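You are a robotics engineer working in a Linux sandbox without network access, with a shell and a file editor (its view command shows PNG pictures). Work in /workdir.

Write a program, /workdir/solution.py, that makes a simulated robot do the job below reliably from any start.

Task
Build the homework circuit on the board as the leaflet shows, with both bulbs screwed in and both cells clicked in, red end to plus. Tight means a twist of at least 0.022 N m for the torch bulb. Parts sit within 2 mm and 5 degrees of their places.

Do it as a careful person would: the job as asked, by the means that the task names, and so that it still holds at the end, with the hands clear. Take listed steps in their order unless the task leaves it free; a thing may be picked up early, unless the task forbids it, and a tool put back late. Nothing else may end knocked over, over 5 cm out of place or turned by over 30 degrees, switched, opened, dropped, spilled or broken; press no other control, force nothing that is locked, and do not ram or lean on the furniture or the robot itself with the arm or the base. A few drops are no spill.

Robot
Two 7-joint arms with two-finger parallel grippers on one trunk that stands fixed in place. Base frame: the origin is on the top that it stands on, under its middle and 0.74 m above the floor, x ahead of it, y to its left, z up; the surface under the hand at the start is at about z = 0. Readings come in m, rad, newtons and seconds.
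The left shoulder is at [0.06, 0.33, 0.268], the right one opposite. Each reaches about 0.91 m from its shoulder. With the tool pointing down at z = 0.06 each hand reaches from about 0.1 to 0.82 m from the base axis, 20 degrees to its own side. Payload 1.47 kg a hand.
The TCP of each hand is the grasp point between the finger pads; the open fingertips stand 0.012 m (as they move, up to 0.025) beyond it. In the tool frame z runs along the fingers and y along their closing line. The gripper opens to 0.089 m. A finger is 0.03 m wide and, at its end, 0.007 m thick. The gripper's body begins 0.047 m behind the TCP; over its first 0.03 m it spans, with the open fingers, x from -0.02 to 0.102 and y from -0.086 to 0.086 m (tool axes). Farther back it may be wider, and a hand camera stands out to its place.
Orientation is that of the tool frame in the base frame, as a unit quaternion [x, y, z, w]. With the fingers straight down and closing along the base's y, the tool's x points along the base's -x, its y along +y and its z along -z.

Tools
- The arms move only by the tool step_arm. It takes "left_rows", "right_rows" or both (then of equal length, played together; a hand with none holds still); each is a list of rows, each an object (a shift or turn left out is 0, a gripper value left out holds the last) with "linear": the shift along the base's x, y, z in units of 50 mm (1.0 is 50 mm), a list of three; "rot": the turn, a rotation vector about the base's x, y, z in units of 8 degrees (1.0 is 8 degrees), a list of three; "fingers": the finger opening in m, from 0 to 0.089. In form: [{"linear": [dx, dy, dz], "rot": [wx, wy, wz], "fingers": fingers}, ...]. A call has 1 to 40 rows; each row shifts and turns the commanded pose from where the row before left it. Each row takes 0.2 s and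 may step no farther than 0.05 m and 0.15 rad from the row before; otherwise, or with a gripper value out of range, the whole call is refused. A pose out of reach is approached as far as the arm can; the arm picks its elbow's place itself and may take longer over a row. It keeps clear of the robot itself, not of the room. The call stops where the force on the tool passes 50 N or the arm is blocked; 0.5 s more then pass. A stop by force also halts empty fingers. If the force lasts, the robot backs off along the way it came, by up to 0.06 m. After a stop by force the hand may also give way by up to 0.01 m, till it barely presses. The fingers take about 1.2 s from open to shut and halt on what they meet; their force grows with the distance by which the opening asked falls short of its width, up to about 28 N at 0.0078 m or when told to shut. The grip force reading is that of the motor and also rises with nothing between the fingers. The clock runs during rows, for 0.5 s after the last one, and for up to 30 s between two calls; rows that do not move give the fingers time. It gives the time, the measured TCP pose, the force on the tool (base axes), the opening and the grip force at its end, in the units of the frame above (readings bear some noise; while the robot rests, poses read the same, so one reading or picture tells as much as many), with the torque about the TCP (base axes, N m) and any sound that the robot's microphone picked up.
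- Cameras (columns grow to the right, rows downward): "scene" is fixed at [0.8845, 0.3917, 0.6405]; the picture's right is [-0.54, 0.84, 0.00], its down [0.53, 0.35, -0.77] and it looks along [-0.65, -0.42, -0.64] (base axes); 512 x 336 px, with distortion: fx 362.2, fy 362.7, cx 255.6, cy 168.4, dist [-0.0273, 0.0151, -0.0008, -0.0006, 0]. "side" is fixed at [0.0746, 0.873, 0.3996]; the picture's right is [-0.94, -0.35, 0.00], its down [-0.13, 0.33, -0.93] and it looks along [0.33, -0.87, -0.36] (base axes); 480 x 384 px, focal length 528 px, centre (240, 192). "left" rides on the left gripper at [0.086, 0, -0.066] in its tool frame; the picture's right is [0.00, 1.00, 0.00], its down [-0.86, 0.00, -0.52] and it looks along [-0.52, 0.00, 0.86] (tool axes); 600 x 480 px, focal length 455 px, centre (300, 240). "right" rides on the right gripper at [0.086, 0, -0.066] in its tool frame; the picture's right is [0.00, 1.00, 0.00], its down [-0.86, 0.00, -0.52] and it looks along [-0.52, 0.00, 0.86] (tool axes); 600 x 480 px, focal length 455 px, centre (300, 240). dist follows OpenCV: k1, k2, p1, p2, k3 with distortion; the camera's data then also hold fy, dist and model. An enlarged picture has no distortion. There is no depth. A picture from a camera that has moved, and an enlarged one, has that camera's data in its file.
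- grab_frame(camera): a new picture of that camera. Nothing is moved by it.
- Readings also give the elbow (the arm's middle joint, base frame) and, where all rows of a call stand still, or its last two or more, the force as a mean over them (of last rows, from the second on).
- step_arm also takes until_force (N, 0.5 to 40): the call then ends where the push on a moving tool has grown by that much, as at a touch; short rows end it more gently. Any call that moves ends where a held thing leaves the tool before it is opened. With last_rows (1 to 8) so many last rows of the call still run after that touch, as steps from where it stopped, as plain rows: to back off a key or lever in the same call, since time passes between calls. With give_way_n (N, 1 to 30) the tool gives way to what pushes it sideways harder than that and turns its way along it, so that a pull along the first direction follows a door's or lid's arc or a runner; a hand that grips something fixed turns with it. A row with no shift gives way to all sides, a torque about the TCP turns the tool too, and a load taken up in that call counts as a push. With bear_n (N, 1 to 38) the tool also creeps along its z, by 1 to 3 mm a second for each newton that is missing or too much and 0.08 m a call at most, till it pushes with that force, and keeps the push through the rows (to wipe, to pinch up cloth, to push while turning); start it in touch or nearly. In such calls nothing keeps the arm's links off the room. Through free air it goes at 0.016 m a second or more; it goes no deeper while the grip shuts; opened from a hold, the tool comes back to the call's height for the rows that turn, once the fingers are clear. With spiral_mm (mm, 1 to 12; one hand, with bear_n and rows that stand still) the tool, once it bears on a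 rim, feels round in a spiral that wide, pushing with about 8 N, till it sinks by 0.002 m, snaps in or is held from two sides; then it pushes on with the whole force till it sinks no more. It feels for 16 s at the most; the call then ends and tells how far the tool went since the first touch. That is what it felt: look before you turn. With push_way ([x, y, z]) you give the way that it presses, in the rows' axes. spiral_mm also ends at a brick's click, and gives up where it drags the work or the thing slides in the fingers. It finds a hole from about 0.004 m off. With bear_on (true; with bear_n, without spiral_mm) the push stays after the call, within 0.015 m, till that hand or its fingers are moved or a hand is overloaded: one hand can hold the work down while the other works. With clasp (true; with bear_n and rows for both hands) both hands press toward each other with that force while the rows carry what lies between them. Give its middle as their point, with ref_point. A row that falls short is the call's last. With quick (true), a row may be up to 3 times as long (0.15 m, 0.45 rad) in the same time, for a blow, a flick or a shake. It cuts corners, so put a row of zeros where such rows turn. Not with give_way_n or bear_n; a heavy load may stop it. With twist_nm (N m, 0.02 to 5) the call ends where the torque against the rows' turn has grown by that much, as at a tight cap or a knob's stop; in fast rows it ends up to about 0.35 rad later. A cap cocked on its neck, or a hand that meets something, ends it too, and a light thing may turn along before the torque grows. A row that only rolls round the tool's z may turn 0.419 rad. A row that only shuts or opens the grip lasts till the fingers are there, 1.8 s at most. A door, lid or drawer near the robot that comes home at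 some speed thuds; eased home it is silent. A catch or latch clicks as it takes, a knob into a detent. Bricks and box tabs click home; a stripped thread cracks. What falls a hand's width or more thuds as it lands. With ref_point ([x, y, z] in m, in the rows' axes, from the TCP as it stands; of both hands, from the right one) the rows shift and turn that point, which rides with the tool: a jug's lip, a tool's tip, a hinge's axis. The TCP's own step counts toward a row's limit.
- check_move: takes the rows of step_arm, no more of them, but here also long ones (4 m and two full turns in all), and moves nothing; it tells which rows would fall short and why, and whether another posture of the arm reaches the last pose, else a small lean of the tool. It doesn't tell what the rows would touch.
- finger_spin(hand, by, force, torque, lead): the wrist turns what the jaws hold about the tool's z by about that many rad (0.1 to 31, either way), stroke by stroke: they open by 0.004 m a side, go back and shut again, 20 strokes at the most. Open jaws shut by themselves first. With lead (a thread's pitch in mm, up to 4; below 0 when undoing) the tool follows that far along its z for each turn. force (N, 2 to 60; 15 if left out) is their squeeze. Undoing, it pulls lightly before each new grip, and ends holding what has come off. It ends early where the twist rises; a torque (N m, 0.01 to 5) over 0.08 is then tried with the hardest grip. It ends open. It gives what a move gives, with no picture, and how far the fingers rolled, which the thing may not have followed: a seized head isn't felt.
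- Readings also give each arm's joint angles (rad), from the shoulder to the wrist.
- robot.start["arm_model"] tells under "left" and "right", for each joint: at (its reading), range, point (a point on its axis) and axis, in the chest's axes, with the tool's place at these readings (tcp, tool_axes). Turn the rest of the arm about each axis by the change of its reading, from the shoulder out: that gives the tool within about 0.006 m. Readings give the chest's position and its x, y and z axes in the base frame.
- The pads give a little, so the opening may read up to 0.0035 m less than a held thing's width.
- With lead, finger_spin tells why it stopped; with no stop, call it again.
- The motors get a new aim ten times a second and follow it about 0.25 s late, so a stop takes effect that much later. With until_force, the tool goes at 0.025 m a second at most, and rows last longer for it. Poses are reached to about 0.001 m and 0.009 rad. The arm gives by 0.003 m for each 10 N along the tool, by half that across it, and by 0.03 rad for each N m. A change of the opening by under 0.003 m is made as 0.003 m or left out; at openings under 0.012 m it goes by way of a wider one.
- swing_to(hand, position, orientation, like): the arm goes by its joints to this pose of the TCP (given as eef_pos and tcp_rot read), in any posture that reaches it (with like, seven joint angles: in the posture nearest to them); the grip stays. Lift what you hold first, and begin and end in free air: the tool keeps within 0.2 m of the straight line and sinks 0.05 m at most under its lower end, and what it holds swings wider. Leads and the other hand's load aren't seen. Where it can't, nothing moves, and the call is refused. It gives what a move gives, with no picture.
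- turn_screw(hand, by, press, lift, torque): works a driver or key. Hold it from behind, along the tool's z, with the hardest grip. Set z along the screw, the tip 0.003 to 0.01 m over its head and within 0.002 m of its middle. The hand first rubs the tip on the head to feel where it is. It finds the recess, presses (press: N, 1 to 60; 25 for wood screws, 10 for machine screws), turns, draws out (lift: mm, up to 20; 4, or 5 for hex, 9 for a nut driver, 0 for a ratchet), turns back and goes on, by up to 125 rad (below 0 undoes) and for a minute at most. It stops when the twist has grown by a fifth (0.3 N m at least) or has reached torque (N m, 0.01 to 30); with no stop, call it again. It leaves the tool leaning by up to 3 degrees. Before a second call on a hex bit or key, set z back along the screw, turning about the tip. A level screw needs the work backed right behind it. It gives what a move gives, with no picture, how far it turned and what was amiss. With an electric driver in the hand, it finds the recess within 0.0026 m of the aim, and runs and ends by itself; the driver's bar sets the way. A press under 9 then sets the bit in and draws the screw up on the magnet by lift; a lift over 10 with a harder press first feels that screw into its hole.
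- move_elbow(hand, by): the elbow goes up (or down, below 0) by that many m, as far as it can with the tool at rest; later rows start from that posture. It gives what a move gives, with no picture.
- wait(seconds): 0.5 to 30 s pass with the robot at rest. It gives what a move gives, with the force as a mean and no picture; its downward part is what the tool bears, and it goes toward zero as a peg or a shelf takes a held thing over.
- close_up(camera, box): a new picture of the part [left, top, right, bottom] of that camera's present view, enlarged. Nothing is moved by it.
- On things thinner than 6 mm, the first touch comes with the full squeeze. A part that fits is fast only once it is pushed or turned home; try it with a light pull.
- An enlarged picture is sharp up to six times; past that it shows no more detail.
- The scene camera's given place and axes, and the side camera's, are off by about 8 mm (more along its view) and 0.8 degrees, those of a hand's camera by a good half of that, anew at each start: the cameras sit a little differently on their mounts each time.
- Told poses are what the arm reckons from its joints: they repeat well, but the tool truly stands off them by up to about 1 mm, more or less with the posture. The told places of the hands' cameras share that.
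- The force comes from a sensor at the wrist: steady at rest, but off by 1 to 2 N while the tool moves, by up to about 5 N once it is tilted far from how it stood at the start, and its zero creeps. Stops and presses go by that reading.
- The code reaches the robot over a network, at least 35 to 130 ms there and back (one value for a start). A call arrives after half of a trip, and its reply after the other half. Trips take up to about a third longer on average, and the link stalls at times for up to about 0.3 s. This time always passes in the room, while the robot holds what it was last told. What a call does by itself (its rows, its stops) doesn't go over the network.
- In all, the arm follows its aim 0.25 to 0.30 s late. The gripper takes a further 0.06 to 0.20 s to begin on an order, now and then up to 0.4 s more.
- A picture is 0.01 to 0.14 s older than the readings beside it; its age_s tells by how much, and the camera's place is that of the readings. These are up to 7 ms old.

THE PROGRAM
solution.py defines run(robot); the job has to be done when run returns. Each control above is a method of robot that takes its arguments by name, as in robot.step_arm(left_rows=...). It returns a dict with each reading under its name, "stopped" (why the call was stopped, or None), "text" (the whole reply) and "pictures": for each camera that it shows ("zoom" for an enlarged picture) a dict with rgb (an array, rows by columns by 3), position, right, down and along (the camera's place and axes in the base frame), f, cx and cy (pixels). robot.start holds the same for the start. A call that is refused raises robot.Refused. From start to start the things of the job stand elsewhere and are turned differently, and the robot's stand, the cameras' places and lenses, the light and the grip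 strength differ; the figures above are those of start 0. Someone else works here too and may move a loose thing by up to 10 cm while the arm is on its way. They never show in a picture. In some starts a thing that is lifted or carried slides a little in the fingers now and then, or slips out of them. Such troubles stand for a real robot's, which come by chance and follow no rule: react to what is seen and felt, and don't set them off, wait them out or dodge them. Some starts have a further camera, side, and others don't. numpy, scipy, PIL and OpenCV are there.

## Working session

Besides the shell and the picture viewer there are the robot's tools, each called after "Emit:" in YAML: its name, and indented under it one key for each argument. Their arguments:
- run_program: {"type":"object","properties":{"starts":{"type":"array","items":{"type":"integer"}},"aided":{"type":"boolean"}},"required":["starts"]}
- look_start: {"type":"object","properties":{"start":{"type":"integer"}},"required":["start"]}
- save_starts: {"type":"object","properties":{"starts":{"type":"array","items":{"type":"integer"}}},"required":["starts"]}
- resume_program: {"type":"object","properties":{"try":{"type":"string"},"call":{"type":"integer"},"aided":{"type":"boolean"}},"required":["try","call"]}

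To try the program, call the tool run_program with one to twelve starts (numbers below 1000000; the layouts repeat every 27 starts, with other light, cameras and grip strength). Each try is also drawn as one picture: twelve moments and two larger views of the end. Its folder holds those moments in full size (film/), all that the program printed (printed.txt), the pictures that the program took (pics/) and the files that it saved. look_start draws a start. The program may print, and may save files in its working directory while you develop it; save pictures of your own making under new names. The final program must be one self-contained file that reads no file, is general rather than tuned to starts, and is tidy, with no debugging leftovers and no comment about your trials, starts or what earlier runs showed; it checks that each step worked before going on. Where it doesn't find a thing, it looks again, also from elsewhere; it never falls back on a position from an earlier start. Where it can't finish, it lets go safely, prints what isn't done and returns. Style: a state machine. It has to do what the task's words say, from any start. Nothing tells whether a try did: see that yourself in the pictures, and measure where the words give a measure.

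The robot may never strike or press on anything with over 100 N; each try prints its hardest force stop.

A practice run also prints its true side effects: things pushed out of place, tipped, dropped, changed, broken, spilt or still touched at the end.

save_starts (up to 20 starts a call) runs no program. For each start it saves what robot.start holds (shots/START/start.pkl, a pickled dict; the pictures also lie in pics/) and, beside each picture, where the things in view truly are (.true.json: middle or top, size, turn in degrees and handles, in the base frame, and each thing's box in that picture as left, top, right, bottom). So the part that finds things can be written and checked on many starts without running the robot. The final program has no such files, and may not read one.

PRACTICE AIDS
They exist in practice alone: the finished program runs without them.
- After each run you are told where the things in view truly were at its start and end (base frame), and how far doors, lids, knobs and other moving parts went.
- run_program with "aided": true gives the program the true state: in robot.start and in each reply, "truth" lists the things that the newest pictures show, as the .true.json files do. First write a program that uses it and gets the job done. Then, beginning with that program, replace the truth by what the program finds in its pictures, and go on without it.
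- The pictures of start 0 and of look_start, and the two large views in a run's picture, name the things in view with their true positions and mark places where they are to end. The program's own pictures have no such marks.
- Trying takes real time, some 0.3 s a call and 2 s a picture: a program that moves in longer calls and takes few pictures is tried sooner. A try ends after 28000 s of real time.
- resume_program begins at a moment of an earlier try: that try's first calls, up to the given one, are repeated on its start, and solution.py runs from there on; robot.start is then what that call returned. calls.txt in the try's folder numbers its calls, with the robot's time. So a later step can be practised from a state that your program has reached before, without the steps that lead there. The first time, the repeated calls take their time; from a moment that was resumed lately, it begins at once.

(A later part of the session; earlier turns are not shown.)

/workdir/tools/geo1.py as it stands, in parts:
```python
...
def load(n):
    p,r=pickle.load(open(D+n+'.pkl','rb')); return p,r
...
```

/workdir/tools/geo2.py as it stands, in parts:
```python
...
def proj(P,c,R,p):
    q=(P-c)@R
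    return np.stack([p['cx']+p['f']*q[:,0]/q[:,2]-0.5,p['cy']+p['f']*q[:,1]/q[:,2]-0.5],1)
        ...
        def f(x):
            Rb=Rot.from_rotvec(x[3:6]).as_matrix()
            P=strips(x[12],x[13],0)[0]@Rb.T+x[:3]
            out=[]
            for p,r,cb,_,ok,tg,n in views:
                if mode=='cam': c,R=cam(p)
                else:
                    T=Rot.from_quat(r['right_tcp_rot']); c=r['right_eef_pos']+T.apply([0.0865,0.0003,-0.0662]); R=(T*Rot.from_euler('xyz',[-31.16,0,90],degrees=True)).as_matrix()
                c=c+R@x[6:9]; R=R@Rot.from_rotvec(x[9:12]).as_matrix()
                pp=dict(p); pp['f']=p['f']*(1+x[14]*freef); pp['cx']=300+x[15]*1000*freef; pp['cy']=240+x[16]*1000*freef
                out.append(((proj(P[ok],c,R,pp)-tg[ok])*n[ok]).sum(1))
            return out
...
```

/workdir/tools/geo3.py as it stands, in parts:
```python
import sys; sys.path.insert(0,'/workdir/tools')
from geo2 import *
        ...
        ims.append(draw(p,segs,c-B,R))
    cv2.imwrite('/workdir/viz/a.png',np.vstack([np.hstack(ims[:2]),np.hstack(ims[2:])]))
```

Emit:
resume_program:
  try: "010_start0"
  call: 103
  aided: true

```text
start 0: the program ran to its end; ended at 264 s after 90 calls; force stops 0; side effects: none; picture: runs/011_start0/film.png
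truly, at the start (base frame, m): blue link middle [0.18, 0.007, 0.008], turned -61.0 degrees; blue link middle [0.042, 0.211, 0.008], turned 93.0 degrees; blue link middle [0.201, 0.198, 0.008], turned 33.0 degrees; blue link middle [0.301, 0.331, 0.008], turned -48.0 degrees; blue link middle [0.118, 0.219, 0.008], turned -60.0 degrees; red switch block middle [0.221, -0.195, 0.014], turned 41.0 degrees; green resistor block middle [0.441, 0.348, 0.011], turned -178.0 degrees; yellow bulb holder middle [0.183, -0.261, 0.013], turned 175.0 degrees; yellow bulb holder middle [0.444, -0.121, 0.013], turned 27.0 degrees; torch bulb middle [0.475, -0.297, 0.007], turned -112.0 degrees; red-tipped cell middle [0.122, -0.102, 0.007], turned 180.0 degrees; torch bulb middle [0.477, -0.138, 0.008], turned -158.0 degrees; red-tipped cell middle [0.191, -0.071, 0.007], turned -132.0 degrees; circuit leaflet middle [0.603, 0.043, 0.133], turned -90.0 degrees; bulb and cell rack middle [0.388, -0.247, 0.007], turned -82.0 degrees; wooden push knob middle [0.365, 0.425, 0.017], turned -90.0 degrees
truly, at the end (base frame, m): blue link middle [0.18, 0.007, 0.008], turned -61.0 degrees; blue link middle [0.042, 0.211, 0.008], turned 93.0 degrees; blue link middle [0.201, 0.198, 0.008], turned 33.0 degrees; blue link middle [0.301, 0.331, 0.008], turned -48.0 degrees; blue link middle [0.118, 0.219, 0.008], turned -60.0 degrees; red switch block middle [0.221, -0.195, 0.014], turned 41.0 degrees; green resistor block middle [0.441, 0.348, 0.011], turned -178.0 degrees; yellow bulb holder middle [0.183, -0.261, 0.013], turned 175.0 degrees; yellow bulb holder middle [0.245, 0.02, 0.025], turned -91.0 degrees; torch bulb middle [0.245, 0.02, 0.043], turned 117.0 degrees; red-tipped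 cell middle [0.385, 0.09, 0.023], turned -90.0 degrees; torch bulb middle [0.477, -0.138, 0.008], turned -158.0 degrees; red-tipped cell middle [0.191, -0.071, 0.007], turned -132.0 degrees; steel barrel middle [0.245, 0.515, 0.045], turned -90.0 degrees; white piston middle [0.34, 0.515, 0.066], turned -90.0 degrees; wooden push knob middle [0.365, 0.425, 0.017], turned -90.0 degrees
 -0.07, 0.13] gap 0.0143 28.1  
5 0.1125
    t cam-cmd mm [ 0.08  0.69 -0.02] deg [ 0.01 -0.1   0.03]
    TRUTH {'name': 'torch bulb', 'centre': [0.245, 0.02, 0.043], 'size': [0.015, 0.015, 0.029], 'yaw': 116.0, 'tilt': 0, 'foot_top_z': [0.028, 0.057]}
    TRUTH {'name': 'torch bulb', 'centre': [0.477, -0.138, 0.008], 'size': [0.015, 0.015, 0.029], 'yaw': -158.0, 'tilt': 93, 'foot_top_z': [-0.003, 0.018]}
r 220.7 [0.2449, 0.0206, 0.0705] F [-0.4, 0.2, -0.1] T [-0.04, -0.07, 0.14] gap 0.0143 27.9  
6 0.13
r 226.0 [0.2449, 0.0206, 0.0706] F [-0.4, 0.2, -0.1] T [-0.05, -0.07, 0.17] gap 0.0143 27.7  
7 0.1525
r 231.3 [0.2449, 0.0208, 0.0707] F [-0.4, 0.3, 0.0] T [-0.05, -0.06, 0.17] gap 0.0143 27.6  
8 0.14
    t cam-cmd mm [-0.21  0.81  0.24] deg [-0.03 -0.14  0.05]
    TRUTH {'name': 'torch bulb', 'centre': [0.245, 0.02, 0.043], 'size': [0.015, 0.015, 0.029], 'yaw': 116.0, 'tilt': 0, 'foot_top_z': [0.028, 0.057]}
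    TRUTH {'name': 'torch bulb', 'centre': [0.477, -0.138, 0.008], 'size': [0.015, 0.015, 0.029], 'yaw': -158.0, 'tilt': 93, 'foot_top_z': [-0.003, 0.018]}
r 236.7 [0.2449, 0.0207, 0.0708] F [-0.4, 0.4, 0.0] T [-0.07, -0.09, 0.15] gap 0.0143 27.5  
9 0.13
r 242.0 [0.2449, 0.0209, 0.0709] F [-0.1, 0.4, -0.2] T [-0.05, -0.03, 0.18] gap 0.0143 27.9  
10 0.155
r 247.3 [0.245, 0.0205, 0.0709] F [-1.5, -0.3, 2.6] T [-0.12, -0.04, 0.15] gap 0.0143 27.6  
11 0.14
    t cam-cmd mm [0.05 0.74 0.51] deg [-0.03 -0.11  0.18]
    TRUTH {'name': 'torch bulb', 'centre': [0.245, 0.02, 0.043], 'size': [0.015, 0.015, 0.029], 'yaw': 116.0, 'tilt': 0, 'foot_top_z': [0.028, 0.057]}
    TRUTH {'name': 'torch bulb', 'centre': [0.477, -0.138, 0.008], 'size': [0.015, 0.015, 0.029], 'yaw': -158.0, 'tilt': 93, 'foot_top_z': [-0.003, 0.018]}
r 252.6 [0.245, 0.0205, 0.0709] F [-1.3, 0.2, 2.7] T [-0.12, -0.04, 0.2] gap 0.0143 28.2  
12 0.1825
r 257.9 [0.2451, 0.0209, 0.0709] F [-1.5, 0.2, 2.5] T [-0.08, -0.06, 0.14] gap 0.0143 27.8  
13 0.12
r 263.2 [0.2451, 0.0204, 0.0707] F [-0.5, 0.7, -0.4] T [-0.1, -0.08, 0.0] gap 0.0244 0.1  
    t cam-cmd mm [0.21 0.49 0.47] deg [-0.09 -0.1  -0.02]
    TRUTH {'name': 'torch bulb', 'centre': [0.245, 0.02, 0.043], 'size': [0.015, 0.015, 0.029], 'yaw': 117.0, 'tilt': 0, 'foot_top_z': [0.028, 0.057]}
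    TRUTH {'name': 'torch bulb', 'centre': [0.477, -0.138, 0.008], 'size': [0.015, 0.015, 0.029], 'yaw': -158.0, 'tilt': 93, 'foot_top_z': [-0.003, 0.018]}
r 264.1 [0.2446, 0.0206, 0.1102] F [-0.5, 1.0, -0.3] T [-0.15, -0.08, 0.0] gap 0.0244 0.1
```

```bash
cd /workdir; grep -v "0.477, -0.138" runs/011_start0/printed.txt | cut -c1-200
```

```text
[0.41, 0.054, 0.67, 2.508, -0.068, 0.59, 1.689] 0.005
r 182.3 [0.2452, 0.0205, 0.0704] F [-0.6, 0.1, -0.2] T [0.0, -0.11, 0.0] gap 0.0143 27.5  
0.005
r 189.5 [0.2451, 0.0205, 0.0704] F [-0.3, 0.2, -0.3] T [-0.05, -0.08, 0.04] gap 0.0143 28.0  
0 0.0325
r 194.6 [0.245, 0.0205, 0.0704] F [-0.8, 0.2, 0.0] T [-0.05, -0.1, 0.17] gap 0.0143 27.6  
1 0.1575
r 199.7 [0.2451, 0.0205, 0.0704] F [-0.3, 0.1, -0.3] T [-0.06, -0.05, 0.19] gap 0.0143 27.5  
2 0.1675
    t cam-cmd mm [0.04 0.72 0.19] deg [ 0.04 -0.1   0.12]
    TRUTH {'name': 'torch bulb', 'centre': [0.245, 0.02, 0.043], 'size': [0.015, 0.015, 0.029], 'yaw': 116.0, 'tilt': 0, 'foot_top_z': [0.028, 0.057]}
r 204.9 [0.245, 0.0205, 0.0704] F [-0.7, 0.4, -0.1] T [-0.09, -0.08, 0.18] gap 0.0143 28.0  
3 0.155
r 210.2 [0.245, 0.0205, 0.0705] F [-0.6, 0.4, -0.3] T [-0.06, -0.06, 0.16] gap 0.0143 28.1  
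4 0.14
r 215.6 [0.2449, 0.0206, 0.0705] F [-0.6, 0.3, 0.0] T [-0.06, -0.07, 0.13] gap 0.0143 28.1  
5 0.1125
    t cam-cmd mm [ 0.08  0.69 -0.02] deg [ 0.01 -0.1   0.03]
    TRUTH {'name': 'torch bulb', 'centre': [0.245, 0.02, 0.043], 'size': [0.015, 0.015, 0.029], 'yaw': 116.0, 'tilt': 0, 'foot_top_z': [0.028, 0.057]}
r 220.7 [0.2449, 0.0206, 0.0705] F [-0.4, 0.2, -0.1] T [-0.04, -0.07, 0.14] gap 0.0143 27.9  
6 0.13
r 226.0 [0.2449, 0.0206, 0.0706] F [-0.4, 0.2, -0.1] T [-0.05, -0.07, 0.17] gap 0.0143 27.7  
7 0.1525
r 231.3 [0.2449, 0.0208, 0.0707] F [-0.4, 0.3, 0.0] T [-0.05, -0.06, 0.17] gap 0.0143 27.6  
8 0.14
    t cam-cmd mm [-0.21  0.81  0.24] deg [-0.03 -0.14  0.05]
    TRUTH {'name': 'torch bulb', 'centre': [0.245, 0.02, 0.043], 'size': [0.015, 0.015, 0.029], 'yaw': 116.0, 'tilt': 0, 'foot_top_z': [0.028, 0.057]}
r 236.7 [0.2449, 0.0207, 0.0708] F [-0.4, 0.4, 0.0] T [-0.07, -0.09, 0.15] gap 0.0143 27.5  
9 0.13
r 242.0 [0.2449, 0.0209, 0.0709] F [-0.1, 0.4, -0.2] T [-0.05, -0.03, 0.18] gap 0.0143 27.9  
10 0.155
r 247.3 [0.245, 0.0205, 0.0709] F [-1.5, -0.3, 2.6] T [-0.12, -0.04, 0.15] gap 0.0143 27.6  
11 0.14
    t cam-cmd mm [0.05 0.74 0.51] deg [-0.03 -0.11  0.18]
    TRUTH {'name': 'torch bulb', 'centre': [0.245, 0.02, 0.043], 'size': [0.015, 0.015, 0.029], 'yaw': 116.0, 'tilt': 0, 'foot_top_z': [0.028, 0.057]}
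r 252.6 [0.245, 0.0205, 0.0709] F [-1.3, 0.2, 2.7] T [-0.12, -0.04, 0.2] gap 0.0143 28.2  
12 0.1825
r 257.9 [0.2451, 0.0209, 0.0709] F [-1.5, 0.2, 2.5] T [-0.08, -0.06, 0.14] gap 0.0143 27.8  
13 0.12
r 263.2 [0.2451, 0.0204, 0.0707] F [-0.5, 0.7, -0.4] T [-0.1, -0.08, 0.0] gap 0.0244 0.1  
    t cam-cmd mm [0.21 0.49 0.47] deg [-0.09 -0.1  -0.02]
    TRUTH {'name': 'torch bulb', 'centre': [0.245, 0.02, 0.043], 'size': [0.015, 0.015, 0.029], 'yaw': 117.0, 'tilt': 0, 'foot_top_z': [0.028, 0.057]}
r 264.1 [0.2446, 0.0206, 0.1102] F [-0.5, 1.0, -0.3] T [-0.15, -0.08, 0.0] gap 0.0244 0.1  
```

```bash
cd /workdir
cat > tools/grip1.py <<'E'
import sys; sys.path.insert(0,'/workdir/tools')
from geo3 import *
out=[]
for n,plane in (('g89',0),('g18',0),('gside',1)):
    p,r=load(n); c,R=cam(p); T=Rot.from_quat(r['right_tcp_rot']).as_matrix(); t=np.array(r['right_eef_pos'])
    c=T.T@(c-t); R=T.T@R; print(c)
    a,z=np.meshgrid(np.arange(-0.13,0.13,0.0005),np.arange(-0.2,0.04,0.0005))
    P=np.stack([0*a,a,z] if plane==0 else [a,0*a,z],-1).reshape(-1,3)
    uv=proj(P,c,R,p).reshape(*a.shape,2).astype(np.float32)
    im=cv2.remap(p['rgb'],uv[...,0],uv[...,1],cv2.INTER_CUBIC)[...,::-1]; im=(255*(im/255.)**0.6).astype(np.uint8).copy()
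    for k in range(-12,13,2):
        x=int((k*0.01+0.13)/0.0005); cv2.line(im,(x,0),(x,479),(0,200,0),1); cv2.putText(im,str(k),(x+2,470),0,0.4,(0,0,255))
    for k in range(-20,4,2):
        y=int((k*0.01+0.2)/0.0005); cv2.line(im,(0,y),(519,y),(0,200,0),1); cv2.putText(im,str(k),(2,y-2),0,0.4,(0,0,255))
    out.append(im)
cv2.imwrite('/workdir/viz/a.png',np.hstack(out))
E
python3 tools/grip1.py
```

```text
[-0.27199045  0.00228876 -0.03340478]
[-0.27199045  0.00228819 -0.03350478]
[ 0.00050932  0.27196505 -0.03245573]
```

View /workdir/viz/a.png

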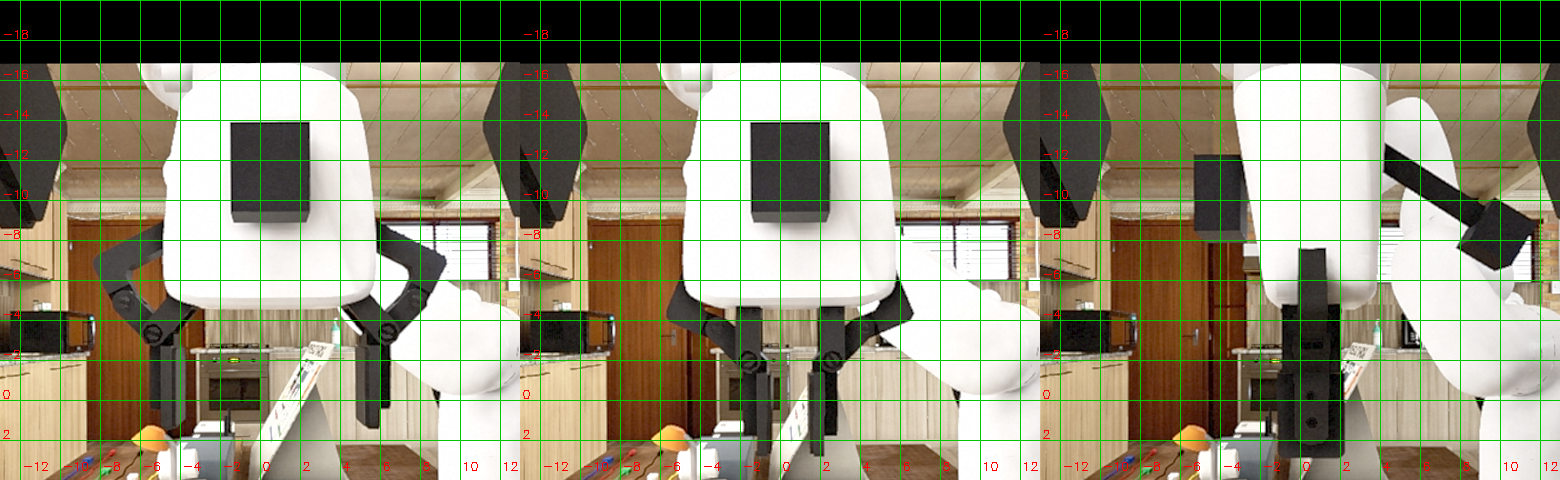

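```bash
cd /workdir; df -h /workdir | tail -1
python3 - <<'E'
import pickle,numpy as np,json,glob
from scipy.spatial.transform import Rotation as Rot
np.set_printoptions(precision=4,suppress=True,linewidth=200)
for s in range(27):
    st=pickle.load(open(f'shots/{s}/start.pkl','rb')); o=[]
    for h in ('left','right'):
        m=st['arm_model'][h]; C=np.array(st['chest axes']).T; p=st['pictures'][h]
        t=C@m['tcp']+st['chest position']; R=C@np.array(m['tool_axes']).T
        o.append(str((R.T@(p['position']-t)*1e3).round(1))+str(Rot.from_matrix(R.T@np.array([p['right'],p['down'],p['along']]).T).as_euler('xyz',degrees=True).round(2))+f" {p['f']} {p['rgb'].shape[:2]} {'dist' in p}")
    th={}
    for f in glob.glob(f'shots/{s}/pics/*.true.json'):
        for t in json.load(open(f))['things']: th[(t['name'],tuple(t['centre']))]=t
    P=[t for t in th.values() if t['name'] in('blue link','red switch block','green resistor block','yellow bulb holder','torch bulb','red-tipped cell')]
    d=sorted((round(min(np.hypot(t['centre'][0]-0.06,abs(t['centre'][1])-0.33),9),3),t['name'][:6]) for t in P)[:2]
    pole=min(np.hypot(*t['centre'][:2]) for t in P)
    odd=[(t['name'][:9],t['centre'][2],t['tilt']) for t in P if t['foot_top_z'][0]>0.0005 or (t['tilt'] not in (0,93) and 'cell' not in t['name']) or ('cell' in t['name'] and t['centre'][2]>0.0075)]
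    print(s,o[s%2],d,round(pole,3),odd)
E
```

```text
/dev/vda        252G  1.7G   80G   3% /
0 [ 86.   -0.1 -65.9][-31.14   0.01  89.98] 454.6 (480, 600) False [(np.float64(0.12), 'blue l'), (np.float64(0.125), 'blue l')] 0.159 []
1 [ 87.1   0.4 -66.1][-31.13   0.01  90.02] 454.6 (480, 600) False [(np.float64(0.098), 'yellow'), (np.float64(0.171), 'red sw')] 0.16 []
2 [ 86.9   0.3 -66.2][-31.08   0.02  89.92] 454.6 (480, 600) False [(np.float64(0.115), 'blue l'), (np.float64(0.122), 'yellow')] 0.149 []
3 [ 86.1  -0.5 -66. ][-31.2    0.04  90.04] 454.6 (480, 600) False [(np.float64(0.158), 'red sw'), (np.float64(0.171), 'red-ti')] 0.153 [('red-tippe', 0.009, 15)]
4 [ 86.2  -0.4 -66. ][-31.16   0.04  89.95] 454.6 (480, 600) False [(np.float64(0.149), 'red sw'), (np.float64(0.188), 'red-ti')] 0.171 [('torch bul', 0.012, 93)]
5 [ 86.9  -0.5 -66.1][-31.16   0.07  90.06] 454.6 (480, 600) False [(np.float64(0.138), 'yellow'), (np.float64(0.152), 'yellow')] 0.131 []
6 [ 87.3  -0.2 -66. ][-31.19  -0.08  89.97] 454.6 (480, 600) False [(np.float64(0.121), 'red-ti'), (np.float64(0.134), 'blue l')] 0.157 []
7 [ 86.9  -0.2 -66. ][-31.2    0.07  90.02] 454.6 (480, 600) False [(np.float64(0.109), 'blue l'), (np.float64(0.126), 'blue l')] 0.157 []
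8 [ 85.7   0.3 -66.4][-31.18  -0.05  89.97] 454.6 (480, 600) False [(np.float64(0.137), 'blue l'), (np.float64(0.169), 'blue l')] 0.134 []
9 [ 86.5  -0.6 -66.3][-31.07  -0.04  90.02] 454.6 (480, 600) False [(np.float64(0.098), 'yellow'), (np.float64(0.134), 'red-ti')] 0.099 []
10 [ 86.2   0.6 -66. ][-31.11   0.03  89.96] 454.6 (480, 600) False [(np.float64(0.153), 'blue l'), (np.float64(0.205), 'red sw')] 0.174 []
11 [ 86.7   0.5 -66.3][-31.05  -0.07  89.97] 454.6 (480, 600) False [(np.float64(0.111), 'torch '), (np.float64(0.141), 'yellow')] 0.141 []
12 [ 86.5   0.4 -66. ][-31.13   0.04  90.02] 454.6 (480, 600) False [(np.float64(0.116), 'yellow'), (np.float64(0.129), 'torch ')] 0.095 []
13 [ 86.2  -0.6 -66.2][-31.17  -0.06  89.9 ] 454.6 (480, 600) False [(np.float64(0.132), 'blue l'), (np.float64(0.171), 'torch ')] 0.126 []
14 [ 85.7   0.1 -66. ][-31.17   0.12  90.03] 454.6 (480, 600) False [(np.float64(0.127), 'red-ti'), (np.float64(0.164), 'torch ')] 0.307 []
15 [ 85.9   0.2 -66.5][-31.2   -0.17  89.99] 454.6 (480, 600) False [(np.float64(0.156), 'torch '), (np.float64(0.158), 'red sw')] 0.103 [('torch bul', 0.012, 93)]
16 [ 86.   -0.  -66.2][-31.1    0.05  90.  ] 454.6 (480, 600) False [(np.float64(0.118), 'blue l'), (np.float64(0.122), 'red-ti')] 0.145 []
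17 [ 87.2   0.4 -66. ][-31.12   0.07  89.98] 454.6 (480, 600) False [(np.float64(0.099), 'green '), (np.float64(0.132), 'yellow')] 0.191 []
18 [ 87.1  -0.5 -66. ][-31.12  -0.04  89.95] 454.6 (480, 600) False [(np.float64(0.156), 'torch '), (np.float64(0.158), 'torch ')] 0.148 []
19 [ 86.9  -0.1 -66.3][-31.11   0.    90.01] 454.6 (480, 600) False [(np.float64(0.126), 'blue l'), (np.float64(0.153), 'torch ')] 0.15 []
20 [ 86.9   0.1 -66. ][-31.09  -0.05  89.98] 454.6 (480, 600) False [(np.float64(0.11), 'yellow'), (np.float64(0.127), 'blue l')] 0.18 []
21 [ 87.4   0.2 -66.2][-31.19  -0.03  90.01] 454.6 (480, 600) False [(np.float64(0.127), 'red-ti'), (np.float64(0.13), 'blue l')] 0.2 []
22 [ 86.1  -0.8 -65.8][-31.13   0.06  90.17] 454.6 (480, 600) False [(np.float64(0.143), 'torch '), (np.float64(0.161), 'green ')] 0.091 []
23 [ 86.   -0.2 -66.4][-31.14  -0.04  90.03] 454.6 (480, 600) False [(np.float64(0.144), 'yellow'), (np.float64(0.179), 'green ')] 0.136 [('red-tippe', 0.009, 23)]
24 [ 86.   -0.4 -66.4][-31.19  -0.03  90.07] 454.6 (480, 600) False [(np.float64(0.118), 'red sw'), (np.float64(0.15), 'blue l')] 0.149 []
25 [ 87.1  -0.5 -66.1][-31.1   -0.01  89.96] 454.6 (480, 600) False [(np.float64(0.127), 'red-ti'), (np.float64(0.129), 'red sw')] 0.133 []
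26 [ 85.4  -0.2 -65.3][-31.11   0.02  89.95] 454.6 (480, 600) False [(np.float64(0.134), 'red sw'), (np.float64(0.18), 'blue l')] 0.122 []
```

```bash
cd /workdir; ls -la; ls tools viz runs
```

```text
total 40
drwxr-xr-x  8 agent agent 4096 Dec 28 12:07 .
drwxr-xr-x 22 root  root  4096 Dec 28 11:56 ..
drwxr-xr-x  2 agent agent 4096 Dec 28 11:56 pics
drwxr-xr-x 11 agent agent 4096 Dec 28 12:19 runs
drwxr-xr-x 29 agent agent 4096 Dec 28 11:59 shots
-rw-r--r--  1 agent agent  559 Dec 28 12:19 solution.py
drwxr-xr-x  3 agent agent 4096 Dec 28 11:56 start0
drwxr-xr-x  3 agent agent 4096 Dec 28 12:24 tools
drwxr-xr-x  2 agent agent 4096 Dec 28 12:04 viz
runs:
003_start0
004_start0
005_start0
006_start0
007_start0
008_start0
009_start0
010_start0
011_start0

tools:
__pycache__
exlib.py
geo1.py
geo2.py
geo3.py
grip1.py
kin.py
layouts.py
plot_layouts.py

viz:
a.png
lay0.png
lay1.png
lay2.png
layouts.txt
leaf.png
parts.png
scenes0.png
scenes1.png
scenes2.png
views.pkl
```

```bash
cd /workdir; cat tools/exlib.py; cat tools/kin.py; cat tools/geo1.py; cat tools/geo2.py
```

```text
import numpy as np, os, sys, pickle, cv2
from scipy.spatial.transform import Rotation as Rot
from kin import Kin
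np.set_printoptions(precision=4, suppress=True, linewidth=200)
MP = np.array([0.0865, 0.0003, -0.0662]); MR = Rot.from_euler('xyz', [-31.16, 0, 90], degrees=True)
def down(yaw, pitch=0.0):
    return Rot.from_euler('z', yaw) * Rot.from_euler('y', pitch) * Rot.from_quat([0, 1, 0, 0])
STD = ('_eef_pos', '_tcp_rot', '_contact_force:', '_wrist_torque', '_finger_gap', 'mean force', '_gripper_force', '_joint angles', '_elbow', 'chest ', 'time_s', 'joints allow')
class X:
    def __init__(s, robot):
        s.robot = robot; s.r = robot.start; s.cmd = {}
        for h in ('left', 'right'): s.sync(h)
    def sync(s, h): s.cmd[h] = (np.array(s.r[h + '_eef_pos']), Rot.from_quat(s.r[h + '_tcp_rot']))
    def go(s, hand, p, R=None, fingers=None, step=0.04, show=False, tail=0, **kw):
        p0, R0 = s.cmd[hand]
        if R is None: R = R0
        d = np.array(p) - p0; w = (R * R0.inv()).as_rotvec()
        n = int(max(1, np.ceil(np.linalg.norm(d) / step), np.ceil(np.linalg.norm(w) / 0.13)))
        row = {'linear': list(d / n / 0.05), 'rot': list(np.degrees(w) / n / 8)}
        if fingers is not None: row['fingers'] = fingers
        s.r = s.robot.step_arm(**{hand + '_rows': [row] * n + [{}] * tail}, **kw)
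        s.cmd[hand] = (np.array(p, float), R)
        if s.r['stopped'] or np.linalg.norm(s.cmd[hand][0] - s.r[hand + '_eef_pos']) > 0.012: s.sync(hand); print('SYNC')
        s.rep(hand, show)
        return s.r
    def rel(s, hand, d, **kw): return s.go(hand, s.cmd[hand][0] + d, **kw)
    def grip(s, hand, g):
        s.r = s.robot.step_arm(**{hand + '_rows': [{'fingers': g}]}); s.rep(hand)
    def swing(s, hand, p, R, like=None):
        kw = {} if like is None else {'like': [float(v) for v in like]}
        s.r = s.robot.swing_to(hand=hand, position=[float(v) for v in p], orientation=list(R.as_quat()), **kw); s.cmd[hand] = (np.array(p, float), R); s.rep(hand); print('   q', s.r[hand + '_joint angles'], like)
    def rep(s, hand, show=False):
        r = s.r
        if show: print(r['text'])
        else: print(hand[0], r['time_s'], r[hand+'_eef_pos'], 'F', r[hand+'_contact_force'], 'T', r[hand+'_wrist_torque'], 'gap', r[hand+'_finger_gap'], r[hand+'_gripper_force'], (r["stopped"] or "")[:90], [l for l in r["text"].split("\n") if not any(k in l[:32] for k in STD+("stopped in",))] or '')
    def zoom_at(s, cam, P, name, k=4):
        p = s.robot.grab_frame(camera=cam)['pictures'][cam]
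        d = np.array(P) - p['position']
        z = d @ p['along']; u = p['cx'] + p['f'] * (d @ p['right']) / z; v = p['cy'] + p['f'] * (d @ p['down']) / z
        h, w = p['rgb'].shape[:2]
        hw, hh = w / k / 2, h / k / 2
        u = min(max(u, hw), w - hw); v = min(max(v, hh), h - hh)
        z = s.robot.close_up(camera=cam, box=[int(u - hw), int(v - hh), int(u + hw), int(v + hh)])['pictures']['zoom']
        cv2.imwrite(name + '.png', z['rgb'][:, :, ::-1]); pickle.dump(z, open(name + '.pkl', 'wb'))
        return z
    def snap(s, cam, name):
        g = s.robot.grab_frame(camera=cam); p = g['pictures'][cam]
        cv2.imwrite(name + '.png', p['rgb'][:, :, ::-1]); pickle.dump((p, s.r), open(name + '.pkl', 'wb'))
        if cam in s.cmd:
            R = Rot.from_matrix(np.array([p['right'], p['down'], p['along']]).T) * MR.inv(); t = p['position'] - R.apply(MP)
            print('   ', name, 'cam-cmd mm', ((t - s.cmd[cam][0]) * 1e3).round(2), 'deg', np.degrees((R * s.cmd[cam][1].inv()).as_rotvec()).round(2))
        s.truth = g.get('truth')
        return p
    def tell(s, name):
        for t in s.truth or []:
            if name in t['name']: print('    TRUTH', t)
    def rest(s, t=0.5):
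        s.r = s.robot.wait(seconds=t); return s.r
import numpy as np
from scipy.spatial.transform import Rotation as Rot
def rotm(a,t):
    K=np.array([[0,-a[2],a[1]],[a[2],0,-a[0]],[-a[1],a[0],0]]); return np.eye(3)+np.sin(t)*K+(1-np.cos(t))*K@K
class Kin:
    def __init__(s,start,hand):
        m=start['arm_model'][hand]; s.q0=np.array(m['at']); s.lim=np.array(m['range'])
        C=np.array(start['chest axes']).T; o=np.array(start['chest position'])
        s.P=np.array(m['point'])@C.T+o; s.A=np.array(m['axis'])@C.T; s.A/=np.linalg.norm(s.A,axis=1)[:,None]
        s.tcp=C@m['tcp']+o; s.R=C@np.array(m['tool_axes']).T
    def fk(s,q):
        R=np.eye(3);t=np.zeros(3);P=[];A=[]
        for i in range(7):
            p=R@s.P[i]+t; a=R@s.A[i]; P.append(p);A.append(a)
            M=rotm(a,q[i]-s.q0[i]); R=M@R; t=M@(t-p)+p
        return R@s.tcp+t,R@s.R,np.array(P),np.array(A)
    def ik(s,p,R,q,fix=None):
        q=np.array(q,float)
        for it in range(100):
            x,Rx,P,A=s.fk(q)
            e=np.r_[p-x,0.3*Rot.from_matrix(R@Rx.T).as_rotvec()]
            if np.linalg.norm(e)<1e-5: return q
            J=np.vstack([np.cross(A,x-P).T,0.3*A.T])
            if fix is not None: J[:,fix]=0
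            d=J.T@np.linalg.solve(J@J.T+1e-4*np.eye(6),e); q+=d*min(1,0.3/abs(d).max())
        return None
if __name__=='__main__':
    import pickle
    np.set_printoptions(precision=4,suppress=True)
    for st in (0,1,5):
      s=pickle.load(open(f'/workdir/shots/{st}/start.pkl','rb'))
      for h in ('left','right'):
        k=Kin(s,h); x,R,P,A=k.fk(np.zeros(7))
        if st==0: print(h,x,R,P,A,sep='\n')
        print(st,h,s[h+'_joint angles'])
import numpy as np, cv2, pickle
from scipy.spatial.transform import Rotation as Rot
from scipy.optimize import least_squares
D='/workdir/runs/005_start0/'
def load(n):
    p,r=pickle.load(open(D+n+'.pkl','rb')); return p,r
def cam(p): return np.array(p['position']), np.array([p['right'],p['down'],p['along']]).T
def rect(p,z,x0,x1,y0,y1,res):
    c,R=cam(p)
    X,Y=np.meshgrid(np.arange(x1,x0,-res),np.arange(y1,y0,-res),indexing='ij')
    P=np.stack([X,Y,np.full_like(X,z)],-1)-c
    q=P@R
    return cv2.remap(p['rgb'],(p['cx']+p['f']*q[...,0]/q[...,2]-0.5).astype(np.float32),(p['cy']+p['f']*q[...,1]/q[...,2]-0.5).astype(np.float32),cv2.INTER_CUBIC)
if __name__=='__main__':
    for k in range(10):
        p,r=load(f'b{k}')
        c,R=cam(p); T=Rot.from_quat(r['right_tcp_rot'])
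        print(k,T.inv().apply(c-r['right_eef_pos']).round(4),(T.inv()*Rot.from_matrix(R)).as_euler('xyz',degrees=True).round(2),p['f'],p['cx'],p['cy'],p['age_s'])
    ims=[rect(load(f'b{k}')[0],0.01,0.2,0.42,-0.11,0.17,0.0005) for k in (0,1,3,4,5,6)]
    cv2.imwrite('/workdir/viz/a.png',np.vstack([np.hstack(ims[:3]),np.hstack(ims[3:])])[:,:,::-1])
import sys; sys.path.insert(0,'/workdir/tools')
from geo1 import *
from scipy.ndimage import map_coordinates, gaussian_filter1d
def strips(p,w,L):
    P=[];T=[];N=[]
    for i in (-1,0,1):
        for j in (-1.5,-.5,.5,1.5):
            c=np.array([i*p,j*p,0])
            for d in ((1,0),(-1,0),(0,1),(0,-1)):
                if abs(i+d[0])>1 or abs(j+d[1])>1.5: continue
                if i==1 and d[1] and j+d[1]/2>-0.6: continue
                d=np.array([*d,0.]); n=np.array([-d[1],d[0],0])
                for s in (0.007,0.009,0.011,0.013,0.015):
                    for sg in (1,-1):
                        P.append(c+d*s+n*sg*w/2);T.append(d);N.append(n*sg)
    return np.array(P),np.array(T),np.array(N)
def proj(P,c,R,p):
    q=(P-c)@R
    return np.stack([p['cx']+p['f']*q[:,0]/q[:,2]-0.5,p['cy']+p['f']*q[:,1]/q[:,2]-0.5],1)
def search(img,uv,n,rad):
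    s=np.arange(-rad-2,rad+2.01,0.25)
    X=uv[:,None,:]+s[None,:,None]*n[:,None,:]
    v=map_coordinates(img,[X[...,1],X[...,0]],order=1,mode='constant',cval=np.nan)
    g=gaussian_filter1d(v,2.5,axis=1,order=1)[:,8:-8]*4; s=s[8:-8]
    ok=~np.isnan(g).any(1); g=np.nan_to_num(g)
    k=np.clip(g.argmax(1),1,len(s)-2); i=np.arange(len(k))
    a,b,c=g[i,k-1],g[i,k],g[i,k+1]
    off=s[k]+0.25*np.clip(0.5*(a-c)/np.minimum(a-2*b+c,-1e-6),-1,1)
    return off,b*ok
def pose(x,c0,R0): return c0+x[:3], Rot.from_rotvec(x[3:6]).as_matrix()@R0
def fitview(p,c,R,model,rads=(12,6,3,2)):
    P,T,N=model
    img=p['rgb'][...,2].astype(np.float32)
    for rad in rads:
        uv=proj(P,c,R,p); t=proj(P+T*1e-4,c,R,p)-uv; t/=np.linalg.norm(t,axis=1)[:,None]
        n=np.stack([-t[:,1],t[:,0]],1); n*=np.sign(((proj(P+N*1e-4,c,R,p)-uv)*n).sum(1))[:,None]
        off,g=search(img,uv,n,rad); ok=g>12
        tg=uv+n*off[:,None]
        f=lambda x:((proj(P[ok],*pose(x,c,R),p)-tg[ok])*n[ok]).sum(1)
        r=least_squares(f,np.zeros(6),loss='cauchy',f_scale=max(rad/4,0.3),x_scale=0.001)
        c,R=pose(r.x,c,R)
    return c,R,ok,tg,n,r.fun
if __name__=='__main__':
    B0=np.array([0.316,0.0235,0.010])
    views=[]
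    model=strips(0.073,0.006,0.022)
    for k in range(10):
        p,r=load(f'b{k}'); c,R=cam(p)
        best=None
        for dx in (-.004,0,.004):
            for dy in (-.004,0,.004):
                o=fitview(p,c-B0+[dx,dy,0],R,model); sc=(abs(o[5])<0.5).sum()
                if best is None or sc>best[0]: best=(sc,o)
        cb,Rb,ok,tg,n,res=best[1]
        print(k,ok.sum(),best[0],np.median(abs(res)).round(3),((c-cb)*1000).round(2),np.degrees(Rot.from_matrix(R@Rb.T).as_rotvec()).round(2))
        views.append((p,r,cb,Rb,ok,tg,n))
    for mode in ('cam','eef'):
      for freef in (0,1):
        def f(x):
            Rb=Rot.from_rotvec(x[3:6]).as_matrix()
            P=strips(x[12],x[13],0)[0]@Rb.T+x[:3]
            out=[]
            for p,r,cb,_,ok,tg,n in views:
                if mode=='cam': c,R=cam(p)
                else:
                    T=Rot.from_quat(r['right_tcp_rot']); c=r['right_eef_pos']+T.apply([0.0865,0.0003,-0.0662]); R=(T*Rot.from_euler('xyz',[-31.16,0,90],degrees=True)).as_matrix()
                c=c+R@x[6:9]; R=R@Rot.from_rotvec(x[9:12]).as_matrix()
                pp=dict(p); pp['f']=p['f']*(1+x[14]*freef); pp['cx']=300+x[15]*1000*freef; pp['cy']=240+x[16]*1000*freef
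                out.append(((proj(P[ok],c,R,pp)-tg[ok])*n[ok]).sum(1))
            return out
        r=least_squares(lambda x:np.concatenate(f(x)),np.r_[B0,np.zeros(9),0.073,0.006,0,0,0],loss='cauchy',f_scale=0.5,x_scale=0.001)
        print(mode,(r.x*1000).round(2),[np.median(abs(a)).round(2) for a in f(r.x)])
    pickle.dump(views,open('/workdir/viz/views.pkl','wb'))
```

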